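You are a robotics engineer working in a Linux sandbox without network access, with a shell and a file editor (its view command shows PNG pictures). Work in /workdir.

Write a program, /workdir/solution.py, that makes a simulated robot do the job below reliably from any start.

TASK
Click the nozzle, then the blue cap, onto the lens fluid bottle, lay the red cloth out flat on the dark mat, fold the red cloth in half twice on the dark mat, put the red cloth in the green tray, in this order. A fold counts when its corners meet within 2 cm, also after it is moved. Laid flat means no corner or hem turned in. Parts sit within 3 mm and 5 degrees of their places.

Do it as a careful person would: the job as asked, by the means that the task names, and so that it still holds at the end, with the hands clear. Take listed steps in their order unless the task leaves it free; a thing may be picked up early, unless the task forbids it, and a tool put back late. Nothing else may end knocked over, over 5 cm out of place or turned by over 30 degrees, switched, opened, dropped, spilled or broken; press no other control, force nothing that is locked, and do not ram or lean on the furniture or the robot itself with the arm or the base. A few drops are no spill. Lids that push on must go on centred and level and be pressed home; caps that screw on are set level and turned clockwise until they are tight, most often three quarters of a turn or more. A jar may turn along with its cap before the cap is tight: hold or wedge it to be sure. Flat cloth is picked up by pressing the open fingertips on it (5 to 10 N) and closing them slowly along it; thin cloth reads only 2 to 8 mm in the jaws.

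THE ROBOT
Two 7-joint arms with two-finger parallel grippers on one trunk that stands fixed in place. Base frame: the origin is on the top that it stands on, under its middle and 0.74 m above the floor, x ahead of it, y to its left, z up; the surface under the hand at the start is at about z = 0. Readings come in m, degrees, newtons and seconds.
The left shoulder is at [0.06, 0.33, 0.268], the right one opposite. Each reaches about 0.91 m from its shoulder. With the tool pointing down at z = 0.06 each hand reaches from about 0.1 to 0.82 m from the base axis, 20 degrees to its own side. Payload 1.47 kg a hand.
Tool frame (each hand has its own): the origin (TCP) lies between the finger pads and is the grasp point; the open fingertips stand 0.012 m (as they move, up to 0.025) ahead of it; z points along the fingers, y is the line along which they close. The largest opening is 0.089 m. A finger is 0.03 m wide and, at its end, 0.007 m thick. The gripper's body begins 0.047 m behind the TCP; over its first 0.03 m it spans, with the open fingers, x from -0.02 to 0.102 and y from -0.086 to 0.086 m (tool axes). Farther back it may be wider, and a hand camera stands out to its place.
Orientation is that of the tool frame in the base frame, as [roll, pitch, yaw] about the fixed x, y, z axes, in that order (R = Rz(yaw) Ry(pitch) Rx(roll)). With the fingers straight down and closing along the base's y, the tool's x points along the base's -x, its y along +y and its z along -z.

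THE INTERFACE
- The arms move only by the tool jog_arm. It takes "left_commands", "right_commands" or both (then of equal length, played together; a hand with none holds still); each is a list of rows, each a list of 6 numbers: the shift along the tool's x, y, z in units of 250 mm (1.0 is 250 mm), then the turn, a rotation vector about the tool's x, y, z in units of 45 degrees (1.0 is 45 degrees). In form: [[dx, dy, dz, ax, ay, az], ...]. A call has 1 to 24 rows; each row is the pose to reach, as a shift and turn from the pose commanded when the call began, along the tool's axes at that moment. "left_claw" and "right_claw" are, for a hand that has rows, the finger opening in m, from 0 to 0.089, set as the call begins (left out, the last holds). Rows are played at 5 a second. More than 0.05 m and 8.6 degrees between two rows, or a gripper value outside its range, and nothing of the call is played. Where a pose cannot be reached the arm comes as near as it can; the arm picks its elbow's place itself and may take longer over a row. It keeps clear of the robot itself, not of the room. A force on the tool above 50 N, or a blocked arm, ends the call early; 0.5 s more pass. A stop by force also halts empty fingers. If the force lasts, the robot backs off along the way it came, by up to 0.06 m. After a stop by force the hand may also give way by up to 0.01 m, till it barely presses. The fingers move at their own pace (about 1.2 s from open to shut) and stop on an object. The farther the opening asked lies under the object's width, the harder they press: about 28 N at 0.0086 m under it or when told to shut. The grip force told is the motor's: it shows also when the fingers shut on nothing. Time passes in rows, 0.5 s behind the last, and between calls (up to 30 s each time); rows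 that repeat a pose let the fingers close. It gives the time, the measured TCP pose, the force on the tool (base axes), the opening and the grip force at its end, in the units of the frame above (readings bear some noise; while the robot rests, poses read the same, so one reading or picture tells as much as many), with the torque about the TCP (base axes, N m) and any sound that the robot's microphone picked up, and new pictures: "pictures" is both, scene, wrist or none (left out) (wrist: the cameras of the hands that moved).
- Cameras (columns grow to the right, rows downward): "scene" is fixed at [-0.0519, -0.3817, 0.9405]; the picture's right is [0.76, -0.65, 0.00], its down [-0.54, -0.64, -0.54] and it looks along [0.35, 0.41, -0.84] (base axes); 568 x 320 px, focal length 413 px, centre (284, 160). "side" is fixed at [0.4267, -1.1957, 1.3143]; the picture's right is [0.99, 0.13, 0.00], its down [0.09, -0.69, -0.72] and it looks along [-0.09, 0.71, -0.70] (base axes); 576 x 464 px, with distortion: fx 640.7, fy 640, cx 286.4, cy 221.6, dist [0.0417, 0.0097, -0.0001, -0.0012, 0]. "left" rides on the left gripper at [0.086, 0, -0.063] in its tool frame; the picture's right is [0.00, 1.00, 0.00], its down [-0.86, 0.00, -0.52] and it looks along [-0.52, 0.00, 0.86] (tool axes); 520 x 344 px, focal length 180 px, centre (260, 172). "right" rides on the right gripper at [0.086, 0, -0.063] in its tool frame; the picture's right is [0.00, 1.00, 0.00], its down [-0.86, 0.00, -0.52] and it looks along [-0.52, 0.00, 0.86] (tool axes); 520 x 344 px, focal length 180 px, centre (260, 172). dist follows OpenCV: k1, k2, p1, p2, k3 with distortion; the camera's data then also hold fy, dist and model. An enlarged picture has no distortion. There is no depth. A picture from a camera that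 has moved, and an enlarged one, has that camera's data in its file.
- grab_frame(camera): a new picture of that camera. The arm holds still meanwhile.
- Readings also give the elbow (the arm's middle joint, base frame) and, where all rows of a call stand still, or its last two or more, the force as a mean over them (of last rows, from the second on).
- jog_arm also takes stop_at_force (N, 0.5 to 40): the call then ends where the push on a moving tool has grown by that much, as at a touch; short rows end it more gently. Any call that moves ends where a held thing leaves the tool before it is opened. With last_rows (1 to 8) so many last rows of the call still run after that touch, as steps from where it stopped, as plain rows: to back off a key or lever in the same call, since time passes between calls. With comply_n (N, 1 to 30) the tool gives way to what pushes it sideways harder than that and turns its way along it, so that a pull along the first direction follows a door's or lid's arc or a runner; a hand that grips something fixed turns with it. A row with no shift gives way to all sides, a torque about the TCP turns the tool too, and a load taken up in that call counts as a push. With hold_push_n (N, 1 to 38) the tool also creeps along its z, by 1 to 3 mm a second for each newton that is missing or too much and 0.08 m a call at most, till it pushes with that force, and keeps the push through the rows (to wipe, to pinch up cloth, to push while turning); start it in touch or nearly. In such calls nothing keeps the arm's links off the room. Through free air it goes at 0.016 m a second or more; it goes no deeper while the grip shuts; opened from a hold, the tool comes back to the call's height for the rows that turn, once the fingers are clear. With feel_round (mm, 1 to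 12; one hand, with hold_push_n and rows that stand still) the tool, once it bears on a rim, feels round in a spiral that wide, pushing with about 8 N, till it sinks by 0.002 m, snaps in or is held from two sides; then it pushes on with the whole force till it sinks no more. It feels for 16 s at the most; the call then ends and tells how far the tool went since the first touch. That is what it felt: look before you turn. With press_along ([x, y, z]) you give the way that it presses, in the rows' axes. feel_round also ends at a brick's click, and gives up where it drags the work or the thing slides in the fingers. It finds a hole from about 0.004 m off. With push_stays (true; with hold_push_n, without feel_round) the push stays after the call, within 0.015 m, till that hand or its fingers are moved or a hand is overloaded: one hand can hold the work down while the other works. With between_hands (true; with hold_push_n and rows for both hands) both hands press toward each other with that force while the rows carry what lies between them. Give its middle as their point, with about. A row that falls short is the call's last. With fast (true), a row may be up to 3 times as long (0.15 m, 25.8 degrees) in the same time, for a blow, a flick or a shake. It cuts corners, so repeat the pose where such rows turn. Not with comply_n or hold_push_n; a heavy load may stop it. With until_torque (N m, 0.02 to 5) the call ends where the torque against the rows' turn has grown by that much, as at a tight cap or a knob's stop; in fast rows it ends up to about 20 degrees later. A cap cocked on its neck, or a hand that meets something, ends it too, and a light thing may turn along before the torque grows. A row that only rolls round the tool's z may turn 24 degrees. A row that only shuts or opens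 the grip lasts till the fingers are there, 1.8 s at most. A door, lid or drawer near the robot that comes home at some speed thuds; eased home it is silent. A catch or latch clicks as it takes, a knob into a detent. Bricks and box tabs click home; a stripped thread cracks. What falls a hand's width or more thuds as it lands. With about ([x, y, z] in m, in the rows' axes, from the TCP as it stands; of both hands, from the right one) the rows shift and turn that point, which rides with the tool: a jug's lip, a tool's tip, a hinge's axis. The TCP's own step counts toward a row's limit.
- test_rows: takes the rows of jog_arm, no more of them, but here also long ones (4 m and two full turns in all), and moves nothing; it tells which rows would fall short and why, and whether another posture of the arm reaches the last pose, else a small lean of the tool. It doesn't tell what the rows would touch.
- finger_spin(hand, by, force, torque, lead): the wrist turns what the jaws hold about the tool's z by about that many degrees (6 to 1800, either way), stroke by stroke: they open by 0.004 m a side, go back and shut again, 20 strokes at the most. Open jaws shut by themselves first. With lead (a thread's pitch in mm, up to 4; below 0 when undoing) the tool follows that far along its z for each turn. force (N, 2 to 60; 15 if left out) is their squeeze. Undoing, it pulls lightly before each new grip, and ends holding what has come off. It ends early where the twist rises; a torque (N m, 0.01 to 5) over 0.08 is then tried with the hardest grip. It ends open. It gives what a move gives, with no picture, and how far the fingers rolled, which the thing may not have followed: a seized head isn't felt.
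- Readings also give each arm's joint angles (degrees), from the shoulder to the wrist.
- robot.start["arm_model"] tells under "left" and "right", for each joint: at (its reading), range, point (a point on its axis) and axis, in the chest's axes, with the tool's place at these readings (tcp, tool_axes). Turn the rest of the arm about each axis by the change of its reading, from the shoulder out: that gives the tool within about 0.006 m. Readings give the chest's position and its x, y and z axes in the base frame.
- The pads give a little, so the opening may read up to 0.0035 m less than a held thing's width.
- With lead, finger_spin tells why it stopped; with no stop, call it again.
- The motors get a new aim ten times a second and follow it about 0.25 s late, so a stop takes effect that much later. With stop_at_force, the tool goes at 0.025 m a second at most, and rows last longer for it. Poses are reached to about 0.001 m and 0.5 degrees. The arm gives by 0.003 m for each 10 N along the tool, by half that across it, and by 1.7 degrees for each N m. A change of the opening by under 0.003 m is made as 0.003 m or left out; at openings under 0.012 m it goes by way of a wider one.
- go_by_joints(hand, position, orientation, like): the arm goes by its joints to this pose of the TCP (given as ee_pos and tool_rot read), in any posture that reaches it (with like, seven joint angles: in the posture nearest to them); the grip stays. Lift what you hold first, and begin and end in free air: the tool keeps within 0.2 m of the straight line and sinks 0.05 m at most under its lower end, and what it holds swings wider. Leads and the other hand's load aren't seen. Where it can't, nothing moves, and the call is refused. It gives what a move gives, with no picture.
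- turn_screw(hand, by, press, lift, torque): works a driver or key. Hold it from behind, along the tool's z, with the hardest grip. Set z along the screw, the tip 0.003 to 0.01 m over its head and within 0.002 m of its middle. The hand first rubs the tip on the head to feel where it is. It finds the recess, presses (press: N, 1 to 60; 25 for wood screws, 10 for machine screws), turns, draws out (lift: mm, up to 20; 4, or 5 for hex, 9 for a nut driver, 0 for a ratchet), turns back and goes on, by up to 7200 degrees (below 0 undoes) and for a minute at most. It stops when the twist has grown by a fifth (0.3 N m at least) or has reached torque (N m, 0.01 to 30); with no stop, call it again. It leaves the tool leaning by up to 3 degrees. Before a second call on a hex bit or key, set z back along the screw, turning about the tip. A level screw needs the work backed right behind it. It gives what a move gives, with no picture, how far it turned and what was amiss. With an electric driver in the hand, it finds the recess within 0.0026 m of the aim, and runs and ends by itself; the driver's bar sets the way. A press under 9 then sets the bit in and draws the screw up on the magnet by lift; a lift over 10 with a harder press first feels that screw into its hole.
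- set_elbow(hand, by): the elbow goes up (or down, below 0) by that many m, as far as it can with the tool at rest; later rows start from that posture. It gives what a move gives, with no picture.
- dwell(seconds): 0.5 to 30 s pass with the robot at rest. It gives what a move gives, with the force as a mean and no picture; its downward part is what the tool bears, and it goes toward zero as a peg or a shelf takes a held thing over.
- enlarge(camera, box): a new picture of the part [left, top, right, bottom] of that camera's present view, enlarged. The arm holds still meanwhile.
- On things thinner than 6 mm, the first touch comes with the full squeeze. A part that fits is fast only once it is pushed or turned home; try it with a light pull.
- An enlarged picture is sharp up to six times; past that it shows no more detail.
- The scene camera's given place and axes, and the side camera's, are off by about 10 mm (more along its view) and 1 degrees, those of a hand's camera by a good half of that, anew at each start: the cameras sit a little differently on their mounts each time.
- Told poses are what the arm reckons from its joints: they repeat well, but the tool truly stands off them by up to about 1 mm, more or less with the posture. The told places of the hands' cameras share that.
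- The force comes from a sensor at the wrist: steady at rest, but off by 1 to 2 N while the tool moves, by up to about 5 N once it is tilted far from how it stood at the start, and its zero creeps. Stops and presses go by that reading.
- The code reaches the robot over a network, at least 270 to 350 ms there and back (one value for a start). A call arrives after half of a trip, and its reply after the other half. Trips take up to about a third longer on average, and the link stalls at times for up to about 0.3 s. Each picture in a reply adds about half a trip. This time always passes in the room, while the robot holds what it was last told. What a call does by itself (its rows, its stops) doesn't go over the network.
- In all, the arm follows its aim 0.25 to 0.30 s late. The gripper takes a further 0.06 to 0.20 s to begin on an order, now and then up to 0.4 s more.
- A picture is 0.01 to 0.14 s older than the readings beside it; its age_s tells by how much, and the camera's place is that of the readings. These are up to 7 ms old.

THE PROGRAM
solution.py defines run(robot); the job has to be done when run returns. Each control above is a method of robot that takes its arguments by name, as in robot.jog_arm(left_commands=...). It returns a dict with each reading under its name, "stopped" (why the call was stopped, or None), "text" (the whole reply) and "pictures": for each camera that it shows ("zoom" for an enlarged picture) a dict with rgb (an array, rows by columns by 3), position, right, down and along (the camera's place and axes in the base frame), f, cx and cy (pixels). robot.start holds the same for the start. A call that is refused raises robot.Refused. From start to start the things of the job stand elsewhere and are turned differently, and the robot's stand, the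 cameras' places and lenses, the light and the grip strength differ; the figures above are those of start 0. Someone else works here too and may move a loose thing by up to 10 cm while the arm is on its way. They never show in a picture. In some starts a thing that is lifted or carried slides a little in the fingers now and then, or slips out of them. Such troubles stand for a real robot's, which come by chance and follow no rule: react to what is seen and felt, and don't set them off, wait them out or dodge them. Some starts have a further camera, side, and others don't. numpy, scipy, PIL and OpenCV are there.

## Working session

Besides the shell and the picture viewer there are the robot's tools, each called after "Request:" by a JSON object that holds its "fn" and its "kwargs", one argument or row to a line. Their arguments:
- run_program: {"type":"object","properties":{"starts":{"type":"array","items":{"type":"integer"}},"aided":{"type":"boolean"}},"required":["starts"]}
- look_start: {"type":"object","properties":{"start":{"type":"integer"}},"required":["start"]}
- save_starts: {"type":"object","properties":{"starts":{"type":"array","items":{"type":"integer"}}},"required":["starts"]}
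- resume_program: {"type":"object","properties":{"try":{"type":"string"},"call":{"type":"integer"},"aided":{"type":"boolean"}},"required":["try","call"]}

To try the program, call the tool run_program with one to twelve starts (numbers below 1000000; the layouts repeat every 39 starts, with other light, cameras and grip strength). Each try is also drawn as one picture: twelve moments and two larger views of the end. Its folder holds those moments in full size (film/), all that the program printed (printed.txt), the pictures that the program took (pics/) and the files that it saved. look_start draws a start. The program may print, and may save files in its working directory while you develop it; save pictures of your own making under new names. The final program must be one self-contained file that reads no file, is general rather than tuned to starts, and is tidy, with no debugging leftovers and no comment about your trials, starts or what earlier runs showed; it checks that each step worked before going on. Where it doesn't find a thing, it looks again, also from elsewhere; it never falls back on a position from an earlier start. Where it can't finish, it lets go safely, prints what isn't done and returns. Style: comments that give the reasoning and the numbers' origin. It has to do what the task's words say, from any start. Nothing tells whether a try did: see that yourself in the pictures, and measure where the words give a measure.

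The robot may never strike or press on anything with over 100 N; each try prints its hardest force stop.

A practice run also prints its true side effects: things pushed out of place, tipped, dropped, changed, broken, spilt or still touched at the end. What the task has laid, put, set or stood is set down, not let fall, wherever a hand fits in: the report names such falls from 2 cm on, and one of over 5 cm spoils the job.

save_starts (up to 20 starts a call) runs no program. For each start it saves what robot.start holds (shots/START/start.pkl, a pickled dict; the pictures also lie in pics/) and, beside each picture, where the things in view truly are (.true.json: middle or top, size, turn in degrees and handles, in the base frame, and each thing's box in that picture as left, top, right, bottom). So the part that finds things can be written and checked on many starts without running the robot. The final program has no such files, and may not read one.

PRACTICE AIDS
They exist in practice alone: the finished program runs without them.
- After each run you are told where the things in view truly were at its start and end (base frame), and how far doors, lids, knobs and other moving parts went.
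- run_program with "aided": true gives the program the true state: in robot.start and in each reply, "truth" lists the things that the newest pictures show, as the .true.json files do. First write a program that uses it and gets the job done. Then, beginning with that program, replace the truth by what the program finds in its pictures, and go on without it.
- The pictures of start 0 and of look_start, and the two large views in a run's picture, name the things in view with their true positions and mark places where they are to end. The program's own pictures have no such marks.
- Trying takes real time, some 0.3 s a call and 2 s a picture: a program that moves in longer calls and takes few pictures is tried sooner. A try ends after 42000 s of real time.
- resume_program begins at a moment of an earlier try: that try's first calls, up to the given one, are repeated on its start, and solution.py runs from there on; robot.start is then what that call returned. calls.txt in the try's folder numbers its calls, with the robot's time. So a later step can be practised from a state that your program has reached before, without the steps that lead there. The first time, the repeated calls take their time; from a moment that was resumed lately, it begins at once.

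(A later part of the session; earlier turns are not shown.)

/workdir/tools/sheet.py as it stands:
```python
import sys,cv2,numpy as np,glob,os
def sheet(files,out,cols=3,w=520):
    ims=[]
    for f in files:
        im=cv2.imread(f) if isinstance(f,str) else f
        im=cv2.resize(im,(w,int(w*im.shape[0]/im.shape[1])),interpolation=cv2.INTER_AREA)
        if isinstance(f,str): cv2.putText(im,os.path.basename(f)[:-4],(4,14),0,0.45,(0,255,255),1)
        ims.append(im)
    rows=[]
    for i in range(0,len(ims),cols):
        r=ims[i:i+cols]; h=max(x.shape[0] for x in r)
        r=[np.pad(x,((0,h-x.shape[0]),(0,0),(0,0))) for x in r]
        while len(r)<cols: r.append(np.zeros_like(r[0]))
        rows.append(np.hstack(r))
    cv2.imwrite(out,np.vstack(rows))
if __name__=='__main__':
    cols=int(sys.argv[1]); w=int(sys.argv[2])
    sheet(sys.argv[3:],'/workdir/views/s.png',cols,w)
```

Request:
{"fn": "run_program", "kwargs": {
  "starts": [1,10,18,2,4,6,9,26,3,7,19,15],
  "aided": true
}}

```text
start 1: the program ran to its end; ended at 490 s after 240 calls; force stops 0; side effects: none; picture: runs/049_start1/film.png
truly, at the start (base frame, m): lens fluid bottle middle [0.261, -0.082, 0.037], turned -107.0 degrees; white dropper nozzle middle [0.107, 0.08, 0.014], turned 165.0 degrees; blue dropper cap middle [0.266, -0.152, 0.01], turned 27.0 degrees; red cloth middle [0.202, -0.256, 0.014], its own corners [[0.13, -0.196, 0.002], [0.093, -0.235, 0.001], [0.185, -0.386, 0.001], [0.312, -0.322, 0.001]], 29% lying open; dark mat top [0.355, 0.23, 0.0], turned 90.0 degrees; cloth tray top [0.499, -0.165, 0.004], turned -78.0 degrees; green tray middle [0.499, -0.165, 0.011], turned -78.0 degrees; pegged wooden platter middle [0.255, -0.57, 0.019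], turned -90.0 degrees
truly, at the end (base frame, m): lens fluid bottle middle [0.261, -0.082, 0.037], turned -107.0 degrees; white dropper nozzle middle [0.107, 0.08, 0.014], turned 165.0 degrees; blue dropper cap middle [0.266, -0.152, 0.01], turned 27.0 degrees; red cloth middle [0.411, 0.18, 0.006], its own corners [[0.326, 0.227, 0.009], [0.355, 0.201, 0.001], [0.315, 0.218, 0.001], [0.324, 0.226, 0.002]], 26% lying open; dark mat top [0.355, 0.23, 0.0], turned 90.0 degrees; cloth tray top [0.499, -0.165, 0.004], turned -78.0 degrees; green tray middle [0.499, -0.165, 0.011], turned -78.0 degrees; pegged wooden platter middle [0.255, -0.57, 0.019], turned -90.0 degrees
flat8 (2.5, 0.013)/0.007 P43

start 10: the program ran to its end; ended at 403 s after 203 calls; force stops 0; side effects: none; picture: runs/049_start10/film.png
truly, at the start (base frame, m): lens fluid bottle middle [0.244, -0.098, 0.037], turned -67.0 degrees; white dropper nozzle middle [0.056, -0.167, 0.014], turned -65.0 degrees; blue dropper cap middle [0.172, -0.03, 0.01], turned 47.0 degrees; red cloth middle [0.238, -0.243, 0.017], its own corners [[0.153, -0.178, 0.005], [0.189, -0.248, 0.001], [0.229, -0.37, 0.001], [0.372, -0.255, 0.001]], 31% lying open; dark mat top [0.355, 0.23, 0.0], turned 90.0 degrees; cloth tray top [0.526, -0.136, 0.004], turned -94.0 degrees; pegged wooden platter middle [0.255, -0.57, 0.019], turned -90.0 degrees; iron carousel foot middle [0.265, -0.825, 0.042], turned -90.0 degrees; red spindle knob middle [0.07, -0.665, 0.01], turned 90.0 degrees; grey lens cup middle [0.07, -0.755, 0.011], turned 90.0 degrees; brass collar middle [0.07, -0.585, 0.004], turned 90.0 degrees; green tray middle [0.526, -0.136, 0.011], turned -94.0 degrees; nylon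 glide ring middle [0.07, -0.495, 0.006], turned 90.0 degrees; yellow-taped lens middle [0.265, -0.99, 0.024], turned -70.0 degrees; blue-taped lens middle [0.165, -0.99, 0.029], turned -80.0 degrees
truly, at the end (base frame, m): lens fluid bottle middle [0.244, -0.098, 0.037], turned -67.0 degrees; white dropper nozzle middle [0.056, -0.167, 0.014], turned -65.0 degrees; blue dropper cap middle [0.172, -0.03, 0.01], turned 47.0 degrees; red cloth middle [0.547, -0.118, 0.007], its own corners [[0.475, -0.048, 0.006], [0.469, -0.068, 0.01], [0.469, -0.063, 0.005], [0.48, -0.046, 0.005]], 27% lying open; dark mat top [0.355, 0.23, 0.0], turned 90.0 degrees; cloth tray top [0.526, -0.136, 0.004], turned -94.0 degrees; folded green t-shirt middle [0.255, 0.601, 0.03], turned -89.0 degrees; folded orange t-shirt middle [0.261, 0.606, 0.01], turned -91.0 degrees; green tray middle [0.526, -0.136, 0.011], turned -94.0 degrees; small yellow t-shirt middle [0.539, 0.62, 0.035], its own corners (two of the hem, then the upper outer ends) [[0.441, 0.598, 0.002], [0.531, 0.584, 0.001], [0.61, 0.549, 0.001], [0.504, 0.718, 0.001]], the middle of its top edge [0.636, 0.659, 0.008], 23% lying open
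flat4 (1.2, 0.004)/0.004 P26 T25

start 18: the program ran to its end; ended at 426 s after 215 calls; force stops 0; side effects: none; picture: runs/049_start18/film.png
truly, at the start (base frame, m): lens fluid bottle middle [0.341, -0.112, 0.037], turned -85.0 degrees; white dropper nozzle middle [0.18, -0.125, 0.014], turned 11.0 degrees; blue dropper cap middle [0.226, -0.144, 0.01], turned 95.0 degrees; red cloth middle [0.303, -0.299, 0.016], its own corners [[0.217, -0.235, 0.01], [0.269, -0.281, 0.001], [0.283, -0.427, 0.001], [0.428, -0.292, 0.001]], 31% lying open; dark mat top [0.405, 0.18, 0.0], turned 90.0 degrees; cloth tray top [0.546, -0.173, 0.004], turned -80.0 degrees; green tray middle [0.546, -0.173, 0.011], turned -80.0 degrees; pegged wooden platter middle [0.305, -0.62, 0.019], turned -90.0 degrees; nylon glide ring middle [0.12, -0.545, 0.006], turned 90.0 degrees
truly, at the end (base frame, m): lens fluid bottle middle [0.341, -0.112, 0.037], turned -85.0 degrees; white dropper nozzle middle [0.18, -0.125, 0.014], turned 11.0 degrees; blue dropper cap middle [0.226, -0.144, 0.01], turned 95.0 degrees; red cloth middle [0.394, 0.19, 0.005], its own corners [[0.305, 0.242, 0.001], [0.297, 0.208, 0.001], [0.305, 0.229, 0.001], [0.306, 0.204, 0.001]], 27% lying open; dark mat top [0.405, 0.18, 0.0], turned 90.0 degrees; cloth tray top [0.546, -0.173, 0.004], turned -80.0 degrees; green tray middle [0.546, -0.173, 0.011], turned -80.0 degrees
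flat7 (2.5, 0.013)/0.007 P38

start 2: the program ran to its end; ended at 383 s after 198 calls; force stops 0; side effects: none; picture: runs/049_start2/film.png
truly, at the start (base frame, m): lens fluid bottle middle [0.338, -0.168, 0.037], turned -85.0 degrees; white dropper nozzle middle [0.229, -0.148, 0.014], turned 170.0 degrees; blue dropper cap middle [0.201, -0.196, 0.01], turned -138.0 degrees; red cloth middle [0.278, -0.351, 0.017], its own corners [[0.198, -0.278, 0.005], [0.236, -0.343, 0.001], [0.272, -0.481, 0.001], [0.382, -0.324, 0.003]], 29% lying open; dark mat top [0.405, 0.13, 0.0], turned 90.0 degrees; cloth tray top [0.564, -0.263, 0.004], turned -82.0 degrees; green tray middle [0.564, -0.263, 0.011], turned -82.0 degrees; pegged wooden platter middle [0.305, -0.67, 0.019], turned -90.0 degrees; window handle middle [0.779, -0.594, 0.537], turned to 0.0 degrees (shut 0.0, open 90.0)
truly, at the end (base frame, m): lens fluid bottle middle [0.338, -0.168, 0.037], turned -85.0 degrees; white dropper nozzle middle [0.229, -0.148, 0.014], turned 170.0 degrees; blue dropper cap middle [0.201, -0.196, 0.01], turned -138.0 degrees; red cloth middle [0.408, 0.157, 0.011], its own corners [[0.318, 0.2, 0.014], [0.354, 0.171, 0.006], [0.332, 0.207, 0.012], [0.355, 0.243, 0.002]], 28% lying open; dark mat top [0.405, 0.13, 0.0], turned 90.0 degrees; cloth tray top [0.564, -0.263, 0.004], turned -82.0 degrees; green tray middle [0.564, -0.263, 0.011], turned -82.0 degrees
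truly, parts that move: window handle turns from 0 (shut) to 90 (open) degrees: 0 at the start, 0 to 0 on the way, 0 at the end
flat6 (1.2, 0.013)/0.004 P72

start 4: the program ran to its end; ended at 554 s after 287 calls; force stops 0; side effects: none; picture: runs/049_start4/film.png
truly, at the start (base frame, m): lens fluid bottle middle [0.334, -0.086, 0.037], turned -135.0 degrees; white dropper nozzle middle [0.213, -0.155, 0.014], turned 49.0 degrees; blue dropper cap middle [0.15, -0.017, 0.01], turned 162.0 degrees; red cloth middle [0.255, -0.299, 0.017], its own corners [[0.171, -0.231, 0.006], [0.192, -0.301, 0.001], [0.268, -0.43, 0.001], [0.379, -0.32, 0.003]], 28% lying open; dark mat top [0.405, 0.18, 0.0], turned 90.0 degrees; cloth tray top [0.546, -0.214, 0.004], turned -85.0 degrees; green tray middle [0.546, -0.214, 0.011], turned -85.0 degrees; pegged wooden platter middle [0.305, -0.62, 0.019], turned -90.0 degrees; nylon glide ring middle [0.12, -0.545, 0.006], turned 90.0 degrees
truly, at the end (base frame, m): lens fluid bottle middle [0.334, -0.086, 0.037], turned -135.0 degrees; white dropper nozzle middle [0.213, -0.155, 0.014], turned 49.0 degrees; blue dropper cap middle [0.15, -0.017, 0.01], turned 162.0 degrees; red cloth middle [0.549, -0.201, 0.008], its own corners [[0.467, -0.137, 0.005], [0.465, -0.164, 0.022], [0.461, -0.156, 0.005], [0.48, -0.135, 0.005]], 28% lying open; dark mat top [0.405, 0.18, 0.0], turned 90.0 degrees; cloth tray top [0.546, -0.214, 0.004], turned -85.0 degrees; folded green t-shirt middle [0.305, 0.551, 0.03], turned -89.0 degrees; folded orange t-shirt middle [0.311, 0.556, 0.01], turned -91.0 degrees; green tray middle [0.546, -0.214, 0.011], turned -85.0 degrees; small yellow t-shirt middle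 [0.589, 0.57, 0.035], its own corners (two of the hem, then the upper outer ends) [[0.491, 0.548, 0.002], [0.581, 0.534, 0.001], [0.66, 0.499, 0.001], [0.554, 0.668, 0.001]], the middle of its top edge [0.686, 0.609, 0.008], 23% lying open
flat9 (1.2, 0.013)/0.004 P34 T37

start 6: the program ran to its end; ended at 574 s after 307 calls; force stops 0; side effects: none; picture: runs/049_start6/film.png
truly, at the start (base frame, m): lens fluid bottle middle [0.087, -0.083, 0.037], turned -135.0 degrees; white dropper nozzle middle [0.427, -0.238, 0.014], turned -159.0 degrees; blue dropper cap middle [0.332, -0.188, 0.01], turned -167.0 degrees; red cloth middle [0.278, -0.404, 0.015], its own corners [[0.204, -0.356, 0.004], [0.234, -0.415, 0.001], [0.267, -0.542, 0.002], [0.395, -0.456, 0.001]], 29% lying open; dark mat top [0.405, 0.08, 0.0], turned 90.0 degrees; cloth tray top [0.594, -0.203, 0.004], turned -88.0 degrees; green tray middle [0.594, -0.203, 0.011], turned -88.0 degrees
truly, at the end (base frame, m): lens fluid bottle middle [0.087, -0.083, 0.037], turned -135.0 degrees; white dropper nozzle middle [0.427, -0.238, 0.014], turned -159.0 degrees; blue dropper cap middle [0.332, -0.188, 0.01], turned -167.0 degrees; red cloth middle [0.611, -0.189, 0.008], its own corners [[0.529, -0.132, 0.008], [0.534, -0.133, 0.007], [0.545, -0.114, 0.007], [0.558, -0.129, 0.007]], 27% lying open; dark mat top [0.405, 0.08, 0.0], turned 90.0 degrees; cloth tray top [0.594, -0.203, 0.004], turned -88.0 degrees; folded green t-shirt middle [0.305, 0.451, 0.03], turned -89.0 degrees; folded orange t-shirt middle [0.311, 0.457, 0.01], turned -91.0 degrees; green tray middle [0.594, -0.203, 0.011], turned -88.0 degrees; small yellow t-shirt middle [0.588, 0.47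, 0.035], its own corners (two of the hem, then the upper outer ends) [[0.491, 0.449, 0.002], [0.581, 0.435, 0.001], [0.66, 0.4, 0.001], [0.554, 0.568, 0.001]], the middle of its top edge [0.686, 0.509, 0.008], 23% lying open
flat7 none2 (1.2, 0.004)/0.004 P27 T29

start 9: the program ran to its end; ended at 326 s after 170 calls; force stops 0; side effects: none; picture: runs/049_start9/film.png
truly, at the start (base frame, m): lens fluid bottle middle [0.299, -0.079, 0.037], turned 71.0 degrees; white dropper nozzle middle [0.197, -0.188, 0.014], turned -138.0 degrees; blue dropper cap middle [0.156, -0.074, 0.01], turned 0.0 degrees; red cloth middle [0.264, -0.3, 0.014], its own corners [[0.196, -0.225, 0.005], [0.151, -0.284, 0.02], [0.261, -0.441, 0.001], [0.383, -0.36, 0.001]], 32% lying open; dark mat top [0.405, 0.18, 0.0], turned 90.0 degrees; cloth tray top [0.584, -0.097, 0.004], turned -70.0 degrees; green tray middle [0.584, -0.097, 0.011], turned -70.0 degrees; pegged wooden platter middle [0.305, -0.62, 0.019], turned -90.0 degrees; window handle middle [0.779, -0.544, 0.537], turned to 0.0 degrees (shut 0.0, open 90.0)
truly, at the end (base frame, m): lens fluid bottle middle [0.299, -0.079, 0.037], turned 71.0 degrees; white dropper nozzle middle [0.197, -0.188, 0.014], turned -138.0 degrees; blue dropper cap middle [0.156, -0.074, 0.01], turned 0.0 degrees; red cloth middle [0.438, 0.263, 0.005], its own corners [[0.378, 0.341, 0.001], [0.383, 0.341, 0.002], [0.335, 0.288, 0.002], [0.346, 0.287, 0.001]], 28% lying open; dark mat top [0.405, 0.18, 0.0], turned 90.0 degrees; cloth tray top [0.584, -0.097, 0.004], turned -70.0 degrees; green tray middle [0.584, -0.097, 0.011], turned -70.0 degrees; folded green t-shirt middle [0.305, 0.551, 0.03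], turned -89.0 degrees
truly, parts that move: window handle turns from 0 (shut) to 90 (open) degrees: 0 at the start, 0 to 0 on the way, 0 at the end
flat4 (2.5, 0.013)/0.007 P72

start 26: the program ran to its end; ended at 654 s after 318 calls; force stops 0; side effects: none; picture: runs/049_start26/film.png
truly, at the start (base frame, m): lens fluid bottle middle [0.131, -0.023, 0.037], turned 113.0 degrees; white dropper nozzle middle [0.32, -0.08, 0.014], turned 135.0 degrees; blue dropper cap middle [0.187, -0.176, 0.01], turned 23.0 degrees; red cloth middle [0.303, -0.299, 0.016], its own corners [[0.217, -0.235, 0.01], [0.269, -0.281, 0.001], [0.283, -0.427, 0.001], [0.428, -0.292, 0.001]], 31% lying open; dark mat top [0.405, 0.18, 0.0], turned 90.0 degrees; cloth tray top [0.537, -0.179, 0.004], turned -77.0 degrees; pegged wooden platter middle [0.305, -0.62, 0.019], turned -90.0 degrees; green tray middle [0.537, -0.179, 0.011], turned -77.0 degrees
truly, at the end (base frame, m): lens fluid bottle middle [0.131, -0.023, 0.037], turned 113.0 degrees; white dropper nozzle middle [0.32, -0.08, 0.014], turned 135.0 degrees; blue dropper cap middle [0.187, -0.176, 0.01], turned 23.0 degrees; red cloth middle [0.368, 0.125, 0.004], its own corners [[0.391, -0.029, 0.001], [0.235, 0.182, 0.008], [0.239, 0.175, 0.004], [0.362, -0.001, 0.001]], 48% lying open; dark mat top [0.405, 0.18, 0.0], turned 90.0 degrees; cloth tray top [0.537, -0.179, 0.004], turned -77.0 degrees; folded green t-shirt middle [0.305, 0.551, 0.03], turned -89.0 degrees; folded orange t-shirt middle [0.311, 0.557, 0.01], turned -91.0 degrees; green tray middle [0.537, -0.179, 0.011], turned -77.0 degrees; small yellow t-shirt middle [0.588, 0.57, 0.035], its own corners (two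 of the hem, then the upper outer ends) [[0.491, 0.549, 0.002], [0.581, 0.535, 0.001], [0.66, 0.5, 0.001], [0.554, 0.668, 0.001]], the middle of its top edge [0.686, 0.609, 0.008], 23% lying open
flat10 deep:19 step:23 edge:23 soft:31 hard:28

start 3: the program ran to its end; ended at 586 s after 317 calls; force stops 0; side effects: none; picture: runs/049_start3/film.png
truly, at the start (base frame, m): lens fluid bottle middle [0.364, -0.093, 0.037], turned 169.0 degrees; white dropper nozzle middle [0.146, -0.059, 0.014], turned 163.0 degrees; blue dropper cap middle [0.216, -0.139, 0.01], turned -54.0 degrees; red cloth middle [0.258, -0.297, 0.015], its own corners [[0.187, -0.221, 0.002], [0.149, -0.289, 0.017], [0.249, -0.437, 0.001], [0.346, -0.272, 0.001]], 31% lying open; dark mat top [0.405, 0.18, 0.0], turned 90.0 degrees; cloth tray top [0.601, -0.198, 0.004], turned -91.0 degrees; green tray middle [0.601, -0.198, 0.011], turned -91.0 degrees; pegged wooden platter middle [0.305, -0.62, 0.019], turned -90.0 degrees
truly, at the end (base frame, m): lens fluid bottle middle [0.364, -0.093, 0.037], turned 169.0 degrees; white dropper nozzle middle [0.146, -0.059, 0.014], turned 163.0 degrees; blue dropper cap middle [0.216, -0.139, 0.01], turned -54.0 degrees; red cloth middle [0.358, 0.125, 0.004], its own corners [[0.226, 0.152, 0.005], [0.382, -0.011, 0.005], [0.379, -0.012, 0.001], [0.215, 0.155, 0.001]], 47% lying open; dark mat top [0.405, 0.18, 0.0], turned 90.0 degrees; cloth tray top [0.601, -0.198, 0.004], turned -91.0 degrees; green tray middle [0.601, -0.198, 0.011], turned -91.0 degrees
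flat9 off16:34 deep:19 off24:30 hard:19 soft:34 edge:11

start 7: the program ran to its end; ended at 621 s after 326 calls; force stops 0; side effects: none; picture: runs/049_start7/film.png
truly, at the start (base frame, m): lens fluid bottle middle [0.282, -0.086, 0.037], turned -90.0 degrees; white dropper nozzle middle [0.219, -0.109, 0.014], turned 65.0 degrees; blue dropper cap middle [0.157, -0.174, 0.01], turned -83.0 degrees; red cloth middle [0.253, -0.299, 0.016], its own corners [[0.167, -0.235, 0.01], [0.219, -0.281, 0.001], [0.233, -0.427, 0.001], [0.378, -0.292, 0.001]], 31% lying open; dark mat top [0.355, 0.18, 0.0], turned 90.0 degrees; cloth tray top [0.527, -0.219, 0.004], turned -115.0 degrees; pegged wooden platter middle [0.255, -0.62, 0.019], turned -90.0 degrees; green tray middle [0.527, -0.219, 0.011], turned -115.0 degrees
truly, at the end (base frame, m): lens fluid bottle middle [0.282, -0.086, 0.037], turned -90.0 degrees; white dropper nozzle middle [0.219, -0.109, 0.014], turned 65.0 degrees; blue dropper cap middle [0.157, -0.174, 0.01], turned -83.0 degrees; red cloth middle [0.359, 0.108, 0.003], its own corners [[0.424, -0.032, 0.001], [0.211, 0.125, 0.006], [0.218, 0.124, 0.004], [0.416, -0.025, 0.005]], 48% lying open; dark mat top [0.355, 0.18, 0.0], turned 90.0 degrees; cloth tray top [0.527, -0.219, 0.004], turned -115.0 degrees; folded green t-shirt middle [0.255, 0.551, 0.03], turned -89.0 degrees; folded orange t-shirt middle [0.261, 0.557, 0.01], turned -91.0 degrees; small yellow t-shirt middle [0.538, 0.57, 0.035], its own corners (two of the hem, then the upper outer ends) [[0.441, 0.549, 0.002], [0.531, 0.535, 0.001], [0.61, 0.499, 0.001], [0.504, 0.668, 0.001]], the middle of its top edge [0.636, 0.609, 0.008], 23%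 lying open; green tray middle [0.527, -0.219, 0.011], turned -115.0 degrees
flat7 edge:16 hard:21 step:36 soft:28 deep:47 off24:23 off16:28

start 19: the program ran to its end; ended at 654 s after 329 calls; force stops 0; side effects: none; picture: runs/049_start19/film.png
truly, at the start (base frame, m): lens fluid bottle middle [0.21, -0.084, 0.037], turned 160.0 degrees; white dropper nozzle middle [0.317, -0.089, 0.014], turned 106.0 degrees; blue dropper cap middle [0.065, -0.077, 0.01], turned 168.0 degrees; red cloth middle [0.282, -0.295, 0.016], its own corners [[0.199, -0.232, 0.001], [0.243, -0.3, 0.003], [0.268, -0.424, 0.001], [0.416, -0.324, 0.001]], 31% lying open; dark mat top [0.405, 0.18, 0.0], turned 90.0 degrees; cloth tray top [0.569, -0.175, 0.004], turned -67.0 degrees; pegged wooden platter middle [0.305, -0.62, 0.019], turned -90.0 degrees; window handle middle [0.779, -0.543, 0.537], turned to 0.0 degrees (shut 0.0, open 90.0); green tray middle [0.569, -0.175, 0.011], turned -67.0 degrees
truly, at the end (base frame, m): lens fluid bottle middle [0.21, -0.084, 0.037], turned 160.0 degrees; white dropper nozzle middle [0.317, -0.089, 0.014], turned 106.0 degrees; blue dropper cap middle [0.065, -0.077, 0.01], turned 168.0 degrees; red cloth middle [0.374, 0.123, 0.003], its own corners [[0.24, 0.173, 0.001], [0.24, 0.178, 0.003], [0.386, -0.019, 0.004], [0.383, -0.017, 0.003]], 47% lying open; dark mat top [0.405, 0.18, 0.0], turned 90.0 degrees; cloth tray top [0.569, -0.175, 0.004], turned -67.0 degrees; folded green t-shirt middle [0.305, 0.551, 0.03], turned -89.0 degrees; folded orange t-shirt middle [0.311, 0.557, 0.01], turned -91.0 degrees; green tray middle [0.569, -0.175, 0.011], turned -67.0 degrees; small yellow t-shirt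 middle [0.588, 0.57, 0.035], its own corners (two of the hem, then the upper outer ends) [[0.491, 0.549, 0.002], [0.581, 0.535, 0.001], [0.66, 0.5, 0.001], [0.554, 0.668, 0.001]], the middle of its top edge [0.686, 0.609, 0.008], 23% lying open
truly, parts that move: window handle turns from 0 (shut) to 90 (open) degrees: 0 at the start, 0 to 0 on the way, 0 at the end
flat8 off24:23 step:28 off16:43 deep:23 hard:95 edge:84

start 15: the program ran to its end; ended at 643 s after 336 calls; force stops 0; side effects: none; picture: runs/049_start15/film.png
truly, at the start (base frame, m): lens fluid bottle middle [0.134, -0.22, 0.037], turned 87.0 degrees; white dropper nozzle middle [0.225, -0.201, 0.014], turned -90.0 degrees; blue dropper cap middle [0.09, -0.108, 0.01], turned 108.0 degrees; red cloth middle [0.253, -0.349, 0.016], its own corners [[0.167, -0.285, 0.01], [0.219, -0.331, 0.001], [0.233, -0.477, 0.001], [0.378, -0.342, 0.001]], 31% lying open; dark mat top [0.355, 0.13, 0.0], turned 90.0 degrees; cloth tray top [0.478, -0.17, 0.004], turned -106.0 degrees; green tray middle [0.478, -0.17, 0.011], turned -106.0 degrees; pegged wooden platter middle [0.255, -0.67, 0.019], turned -90.0 degrees
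truly, at the end (base frame, m): lens fluid bottle middle [0.134, -0.22, 0.037], turned 87.0 degrees; white dropper nozzle middle [0.225, -0.201, 0.014], turned -90.0 degrees; blue dropper cap middle [0.09, -0.108, 0.01], turned 108.0 degrees; red cloth middle [0.378, 0.136, 0.003], its own corners [[0.417, -0.009, 0.001], [0.231, 0.184, 0.001], [0.233, 0.183, 0.002], [0.42, -0.01, 0.001]], 50% lying open; dark mat top [0.355, 0.13, 0.0], turned 90.0 degrees; cloth tray top [0.478, -0.17, 0.004], turned -106.0 degrees; folded green t-shirt middle [0.255, 0.501, 0.03], turned -89.0 degrees; folded orange t-shirt middle [0.261, 0.507, 0.01], turned -91.0 degrees; small yellow t-shirt middle [0.538, 0.52, 0.035], its own corners (two of the hem, then the upper outer ends) [[0.441, 0.499, 0.002], [0.531, 0.485, 0.001], [0.61, 0.449, 0.001], [0.504, 0.618, 0.001]], the middle of its top edge [0.636, 0.559, 0.008], 23% lying open; green tray middle [0.478, -0.17, 0.011], turned -106.0 degrees
flat5 soft:20 edge:23 deep:36 step:20 off24:20 off16:109 hard:112 soft:36 edge:15
```

```bash
cd /workdir; for s in 1 10 18 2 4 6 9; do echo "== $s"; sed -n '/STAGE fold1/,$p' runs/049_start$s/log.txt | grep -E "^(PICK|OFF (before|gath|drawn|tent|hung|released)|PINCH|RAISE|LANES)" | cut -c1-150 | head -14; done; python3 tools/sheet.py 5 360 $(for s in 1 10 18 2 4 9; do ls runs/049_start$s/p_*gathered* runs/049_start$s/v_*bared* runs/049_start$s/p_*set* runs/049_start$s/p_*drawn* runs/049_start$s/p_*tent* -U; done)
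```

```text
== 1
LANES along [163, 150, 149, 147, 147] across(from open) [291, 305, 298, 296, 298] area 0.536
OFF before 2 e [137, 147, -143, -151] u [-74, -42, -54, -53]
PICK gather (2.5, 0.013)
OFF gathered 2 e [332, 347, 71, 64] u [-164, -134, -140, -139] z [1, 10, 1, 1] top 0.017 spread 283
PICK overlap 0.007
OFF before 2 e [129, 143, -137, -144] u [-86, -55, -64, -63]
RAISE 0 [('left', 0.0041), ('right', 0.0017)]
OFF drawn 2 e [120, 133, -122, -127] u [-78, -44, -60, -61] z [1, 6, 2, 1] top 0.028 spread 261
PINCH [('left', 0.0041, 6.4), ('right', 0.0017, 27.1)]
OFF tent 2 e [99, 111, -97, -101] u [-76, -44, -63, -65] z [3, 9, 2, 1] top 0.077 spread 213
OFF hung 2 e [17, 26, -31, -26] u [-74, -55, -66, -62] z [40, 42, 44, 42] top 0.183 spread 58
OFF released 2 e [-130, -103, -135, -135] u [-75, -41, -62, -64] z [1, 1, 9, 2] top 0.019 spread 43
LANES along [144, 152, 150, 152, 152] across(from open) [159, 157, 154, 150, 147] area 0.278
== 10
LANES along [149, 148, 147, 148, 149] across(from open) [297, 296, 298, 297, 299] area 0.526
OFF before 2 e [143, 147, -145, -148] u [-62, -61, -57, -56]
PICK gather (1.2, 0.004)
OFF gathered 2 e [342, 345, 70, 66] u [-152, -151, -147, -146] z [1, 3, 3, 1] top 0.016 spread 279
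PICK overlap 0.004
OFF before 2 e [140, 143, -140, -143] u [-67, -66, -62, -62]
RAISE 0 [('left', 0.0027), ('right', 0.0046)]
OFF drawn 2 e [124, 124, -117, -128] u [-69, -69, -64, -63] z [1, 4, 5, 1] top 0.027 spread 252
PINCH [('left', 0.0027, 28.5), ('right', 0.0027, 3.2)]
OFF tent 2 e [105, 105, -85, -103] u [-64, -64, -69, -64] z [1, 2, 5, 1] top 0.078 spread 208
OFF hung 2 e [1, 14, -10, -11] u [-58, -55, -75, -58] z [33, 39, 70, 31] top 0.184 spread 44
OFF released 2 e [-139, -121, -116, -141] u [-58, -69, -71, -64] z [1, 1, 5, 1] top 0.034 spread 26
LANES along [138, 157, 157, 154, 154] across(from open) [135, 150, 149, 151, 147] area 0.275
PINCH [('right', 0.0019, 27.9)]
== 18
LANES along [141, 149, 147, 147, 131] across(from open) [293, 308, 302, 299, 294] area 0.528
OFF before 2 e [154, 139, -154, -137] u [-58, -59, -45, -66]
PICK gather (2.5, 0.013)
OFF gathered 2 e [349, 332, 54, 73] u [-119, -118, -108, -124] z [1, 1, 1, 1] top 0.017 spread 296
PICK overlap 0.007
OFF before 2 e [152, 137, -152, -136] u [-63, -62, -52, -71]
RAISE 0 [('left', 0.0029), ('right', 0.0024)]
OFF drawn 2 e [139, 118, -134, -118] u [-60, -65, -53, -71] z [1, 1, 1, 2] top 0.026 spread 273
PINCH [('left', 0.0029, 27.9), ('right', 0.0024, 27.7)]
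OFF tent 2 e [115, 94, -103, -85] u [-58, -63, -60, -77] z [1, 1, 1, 2] top 0.077 spread 218
OFF hung 2 e [-4, -5, -21, -18] u [-55, -65, -60, -77] z [19, 47, 36, 53] top 0.182 spread 42
OFF released 2 e [-152, -117, -140, -124] u [-54, -69, -60, -76] z [1, 1, 1, 1] top 0.023 spread 38
LANES along [136, 163, 156, 152, 151] across(from open) [135, 152, 150, 147, 144] area 0.273
== 2
LANES along [140, 144, 148, 147, 146] across(from open) [308, 307, 301, 298, 296] area 0.527
OFF before 2 e [155, 141, -151, -140] u [-53, -65, -55, -57]
PICK gather (1.2, 0.013)
OFF gathered 2 e [337, 314, 43, 50] u [-111, -123, -103, -106] z [1, 3, 1, 1] top 0.017 spread 294
PICK overlap 0.004
OFF before 2 e [151, 131, -146, -140] u [-61, -73, -55, -58]
RAISE 0 [('left', 0.0025), ('right', 0.0015)]
OFF drawn 2 e [141, 110, -133, -126] u [-54, -71, -51, -54] z [1, 3, 1, 1] top 0.024 spread 274
PINCH [('left', 0.0025, 27.9), ('right', 0.0015, 27.7)]
OFF tent 2 e [120, 85, -120, -112] u [-50, -70, -43, -46] z [1, 1, 1, 1] top 0.079 spread 240
OFF hung 2 e [13, -17, -22, -34] u [6, -50, -55, 8] z [1, 60, 33, 1] top 0.185 spread 86
OFF released 2 e [-155, -113, -154, -178] u [-24, -19, -39, 12] z [12, 6, 14, 2] top 0.031 spread 72
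LANES along [170, 173, 173, 157, 151] across(from open) [119, 158, 148, 148, 150] area 0.301
== 4
LANES along [146, 147, 147, 147, 146] across(from open) [301, 298, 293, 295, 299] area 0.522
OFF before 2 e [146, 150, -138, -150] u [-62, -61, -54, -56]
PICK gather (1.2, 0.013)
OFF gathered 2 e [328, 333, 59, 50] u [-117, -118, -112, -115] z [1, 1, 17, 1] top 0.017 spread 284
PICK overlap 0.004
OFF before 2 e [139, 145, -135, -145] u [-68, -69, -61, -64]
RAISE 0 [('left', 0.0029), ('right', 0.0015)]
OFF drawn 2 e [125, 129, -113, -130] u [-66, -64, -63, -61] z [1, 4, 16, 1] top 0.024 spread 260
PINCH [('left', 0.0025, 28.1), ('right', 0.0021, 27.7)]
OFF tent 2 e [99, 105, -88, -105] u [-64, -61, -69, -68] z [1, 3, 16, 1] top 0.08 spread 210
OFF hung 2 e [-5, 9, -25, -10] u [-53, -67, -74, -62] z [34, 40, 65, 34] top 0.186 spread 43
OFF released 2 e [-143, -126, -121, -144] u [-49, -70, -70, -63] z [1, 1, 18, 1] top 0.025 spread 34
LANES along [142, 160, 159, 154, 146] across(from open) [147, 155, 151, 148, 146] area 0.282
PINCH [('right', 0.0021, 27.6)]
== 6
LANES along [150, 150, 149, 149, 147] across(from open) [300, 299, 298, 298, 300] area 0.532
OFF before 2 e [147, 146, -149, -133] u [-60, -60, -60, -44]
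PICK gather (1.2, 0.004)
OFF gathered 2 e [313, 313, 50, 61] u [-110, -107, -115, -95] z [1, 3, 1, 1] top 0.022 spread 264
PICK overlap 0.004
OFF before 2 e [134, 134, -136, -122] u [-69, -66, -74, -56]
RAISE 0 [('left', 0.0028), ('right', 0.0088)]
OFF drawn 2 e [132, 130, -121, -108] u [-59, -58, -74, -56] z [1, 4, 1, 1] top 0.03 spread 253
PINCH [('left', 0.0028, 28.4), ('right', 0.0088, 14.6)]
LANES along [148, 147, 146, 147, 147] across(from open) [280, 281, 288, 291, 294] area 0.502
OFF before 2 e [137, 136, -136, -123] u [-69, -67, -70, -52]
PICK gather (1.2, 0.004)
OFF gathered 2 e [314, 313, 47, 60] u [-119, -116, -116, -97] z [1, 3, 1, 1] top 0.021 spread 267
PICK overlap 0.004
== 9
LANES along [147, 146, 145, 146, 147] across(from open) [293, 296, 297, 298, 300] area 0.519
OFF before 2 e [146, 144, -147, -144] u [-62, -63, -68, -67]
PICK gather (2.5, 0.013)
OFF gathered 2 e [339, 337, 65, 68] u [-119, -119, -124, -122] z [1, 4, 2, 1] top 0.017 spread 274
PICK overlap 0.007
OFF before 2 e [142, 140, -144, -141] u [-68, -68, -70, -70]
RAISE 0 [('left', 0.0027), ('right', 0.0015)]
OFF drawn 2 e [129, 125, -127, -124] u [-63, -63, -70, -70] z [1, 6, 2, 1] top 0.026 spread 256
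PINCH [('left', 0.0027, 27.8), ('right', 0.0013, 28.0)]
OFF tent 2 e [101, 97, -108, -105] u [-67, -66, -64, -63] z [1, 2, 2, 1] top 0.082 spread 209
OFF hung 2 e [-3, 12, -15, -12] u [-6, -51, -60, -4] z [3, 35, 36, 7] top 0.182 spread 64
OFF released 2 e [-170, -135, -140, -168] u [-1, -53, -62, 4] z [1, 1, 2, 2] top 0.026 spread 72
LANES along [149, 148, 166, 157, 145] across(from open) [117, 163, 155, 148, 144] area 0.291
```

View /workdir/views/s.png

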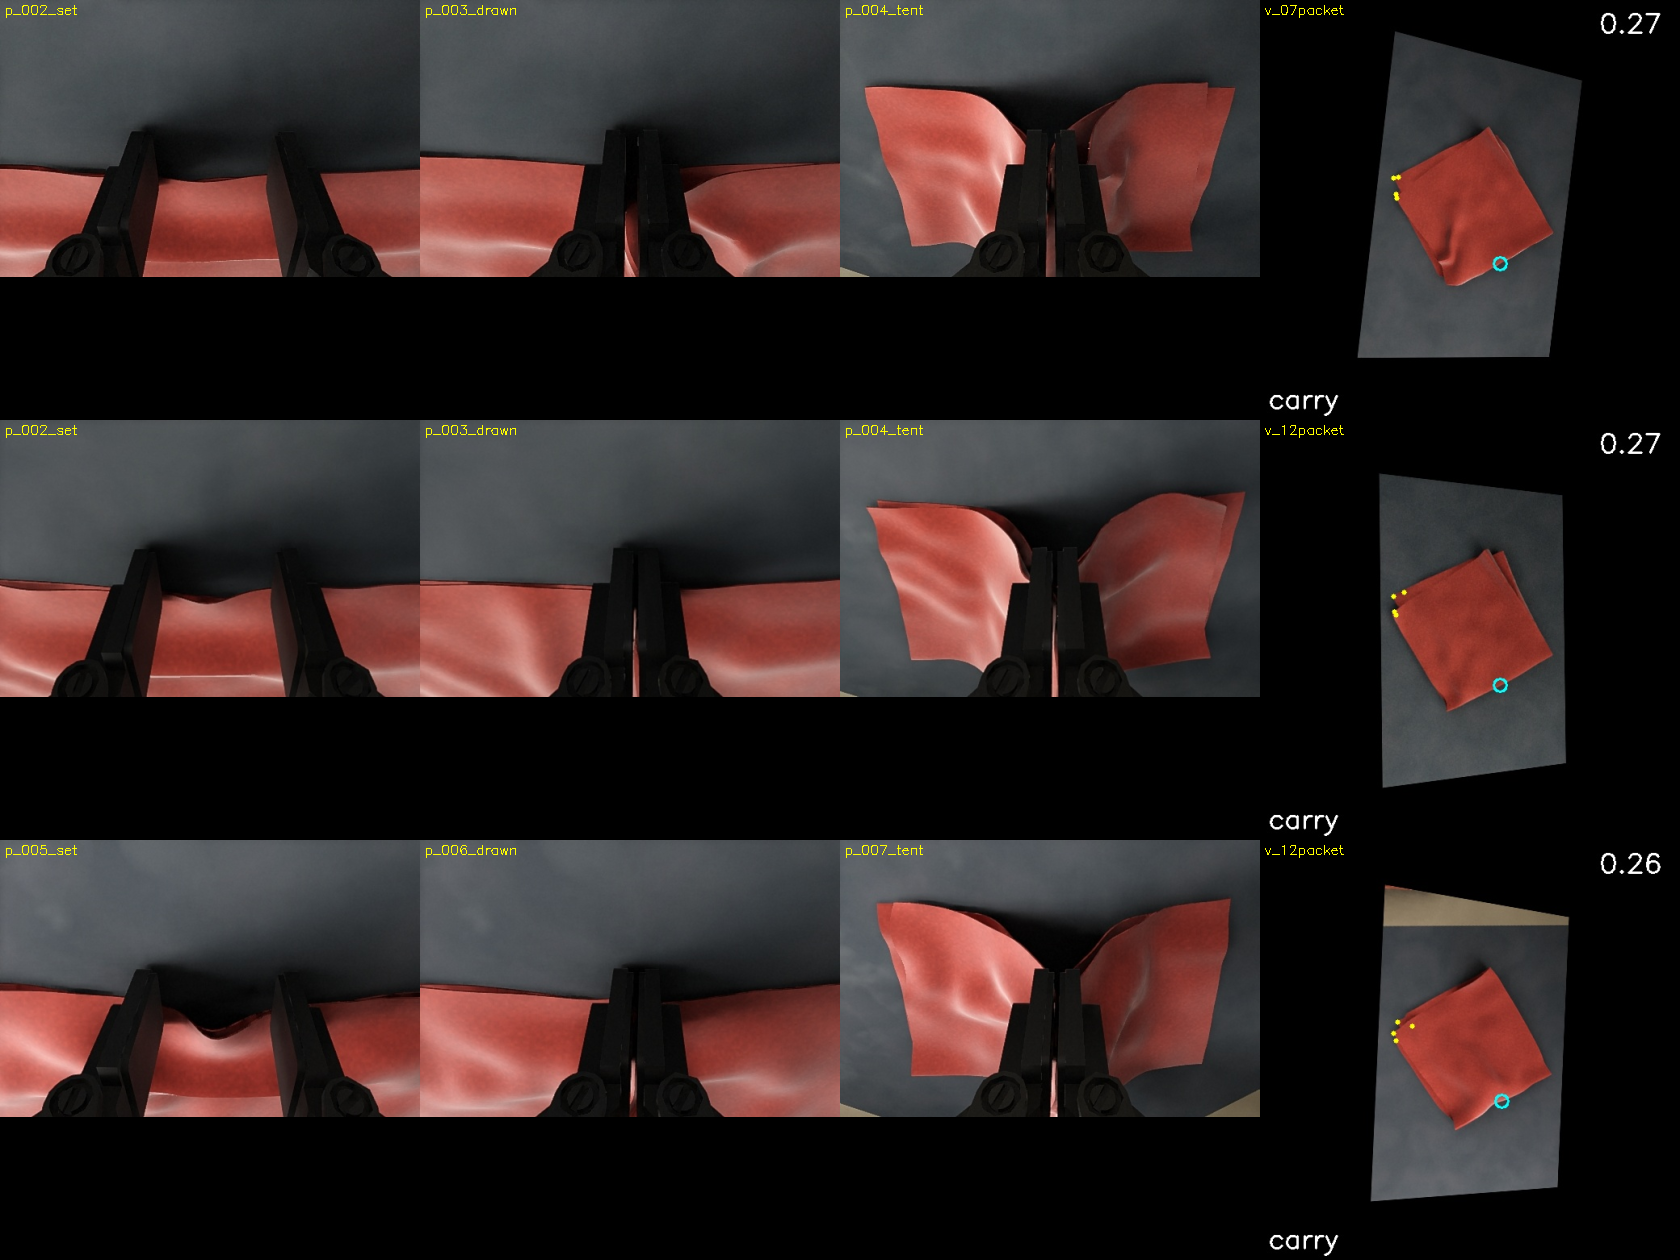

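```bash
cd /workdir; python3 tools/sheet.py 4 420 $(for s in 10 4; do ls -U runs/049_start$s/p_*set* runs/049_start$s/p_*drawn* runs/049_start$s/p_*tent* runs/049_start$s/v_*packet*; done) $(ls runs/049_start6/p_*set* | tail -1) $(ls runs/049_start6/p_*drawn* | tail -1) runs/049_start6/p_*tent* runs/049_start6/v_*packet*;  sed -n '/STAGE fold2 none/,$p' runs/049_start6/log.txt | grep -E "^(OFF|PINCH|RAISE)" | cut -c1-150; for s in 1 18 2 6; do grep -E "^(OFF .* 1 e|FOLD1)" runs/049_start$s/log.txt | cut -c1-150; grep LOOK runs/049_start$s/log.txt | grep flat | tail -1 | cut -c1-170; done
```

```text
OFF before 2 e [137, 136, -136, -123] u [-69, -67, -70, -52]
OFF gathered 2 e [314, 313, 47, 60] u [-119, -116, -116, -97] z [1, 3, 1, 1] top 0.021 spread 267
OFF before 2 e [137, 136, -138, -125] u [-72, -69, -74, -56]
RAISE 0 [('left', 0.0024), ('right', 0.002)]
OFF drawn 2 e [126, 117, -117, -106] u [-68, -68, -76, -57] z [1, 2, 3, 1] top 0.027 spread 243
PINCH [('left', 0.0024, 27.9), ('right', 0.002, 27.5)]
OFF tent 2 e [100, 90, -91, -81] u [-72, -73, -78, -58] z [1, 1, 1, 1] top 0.082 spread 191
OFF hung 2 e [-3, -6, -14, -7] u [-63, -71, -69, -50] z [37, 53, 50, 48] top 0.188 spread 22
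OFF laid 2 e [-143, -123, -131, -131] u [-66, -78, -76, -52] z [2, 4, 3, 2] top 0.038 spread 27
OFF released 2 e [-136, -116, -125, -124] u [-67, -78, -77, -52] z [2, 4, 3, 2] top 0.029 spread 27
OFF c0 2 e [-408, -389, -399, -394] u [254, 241, 243, 267] z [2, 4, 3, 2] top 0.029 spread 27
PINCH [('right', 0.002, 27.8)]
OFF c1 2 e [-145, -127, -132, -131] u [-56, -71, -68, -45] z [2, 4, 3, 2] top 0.044 spread 27
OFF c2 2 e [-156, -142, -147, -137] u [2, -16, -20, 8] z [7, 7, 8, 7] top 0.069 spread 29
OFF c3 2 e [-172, -159, -162, -153] u [11, -7, -11, 17] z [7, 7, 8, 7] top 0.034 spread 29
FOLD1 125 [0.4352 0.2014] 90 tilt 35
OFF before 1 e [149, -146, 155, -135] u [138, 143, -142, -149]
OFF tent 1 e [93, -92, 109, -63] u [142, 137, -135, -152] z [3, 1, 3, 3] top 0.09 spread 185
OFF hung 1 e [5, -5, 1, -15] u [146, 137, -141, -148] z [31, 29, 17, 51] top 0.18 spread 38
OFF laid 1 e [-147, -148, -154, -122] u [146, 138, -142, -151] z [1, 1, 1, 9] top 0.021 spread 35
OFF released 1 e [-140, -141, -147, -115] u [146, 138, -142, -151] z [1, 1, 1, 9] top 0.015 spread 35
LOOK 8 flat call 153 t 327.9 area 1.007 open 0.96 top 0.014 sides [293. 296. 282. 287.] miss [ 4.  6.  3. -1.] d [292, 290, 280, 295, 414, 404] [(2, 86), (None, 162), (3,
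FOLD1 125 [0.4627 0.1929] 89 tilt 35
OFF before 1 e [150, -135, 144, -139] u [139, 152, -151, -141]
OFF tent 1 e [94, -80, 91, -82] u [139, 154, -150, -141] z [7, 1, 1, 1] top 0.088 spread 175
OFF hung 1 e [0, 3, 25, -14] u [139, 156, -153, -138] z [32, 52, 39, 37] top 0.179 spread 41
OFF laid 1 e [-146, -127, -127, -130] u [136, 153, -160, -144] z [2, 1, 1, 1] top 0.019 spread 26
OFF released 1 e [-140, -119, -128, -129] u [136, 154, -155, -140] z [3, 1, 1, 2] top 0.015 spread 27
LOOK 7 flat call 133 t 275.5 area 0.998 open 0.94 top 0.008 sides [290. 282. 289. 290.] miss [-4.  6.  3.  2.] d [290, 286, 293, 283, 412, 403] [(0, 89), (1, 81), (2, 95)
FOLD1 125 [0.463  0.1823] 88 tilt 35
OFF before 1 e [147, -142, 139, -148] u [141, 146, -157, -144]
OFF tent 1 e [91, -85, 82, -91] u [135, 146, -159, -144] z [1, 1, 1, 1] top 0.089 spread 177
OFF hung 1 e [-5, -8, 12, -12] u [135, 146, -157, -146] z [33, 33, 52, 33] top 0.179 spread 33
OFF laid 1 e [-145, -143, -120, -131] u [132, 143, -165, -151] z [1, 1, 1, 3] top 0.021 spread 18
OFF released 1 e [-137, -136, -117, -129] u [132, 142, -163, -150] z [1, 1, 1, 3] top 0.013 spread 19
LOOK 6 flat call 116 t 237.5 area 1.004 open 0.96 top 0.007 sides [293. 289. 282. 291.] miss [ 2.  5. -6.  2.] d [290, 287, 299, 289, 413, 411] [(2, 90), (3, 90), (0, 95)
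FOLD1 125 [0.4651 0.1718] 82 tilt 35
OFF before 1 e [133, -144, 143, -146] u [134, 148, -147, -146]
OFF tent 1 e [80, -89, 87, -88] u [131, 148, -146, -147] z [9, 1, 7, 1] top 0.09 spread 176
OFF hung 1 e [9, -3, 3, -2] u [133, 147, -148, -148] z [44, 32, 36, 36] top 0.181 spread 22
OFF laid 1 e [-129, -146, -137, -136] u [130, 146, -150, -149] z [1, 2, 1, 4] top 0.021 spread 23
OFF released 1 e [-122, -139, -130, -129] u [130, 146, -150, -149] z [1, 2, 2, 4] top 0.008 spread 23
LOOK 7 flat call 150 t 303.5 area 1.041 open 0.99 top 0.009 sides [296. 296. 294. 295.] miss [11.  4.  1.  3.] d [294, 289, 281, 278, 412, 395] [(2, 96), (None, 128), (No
```

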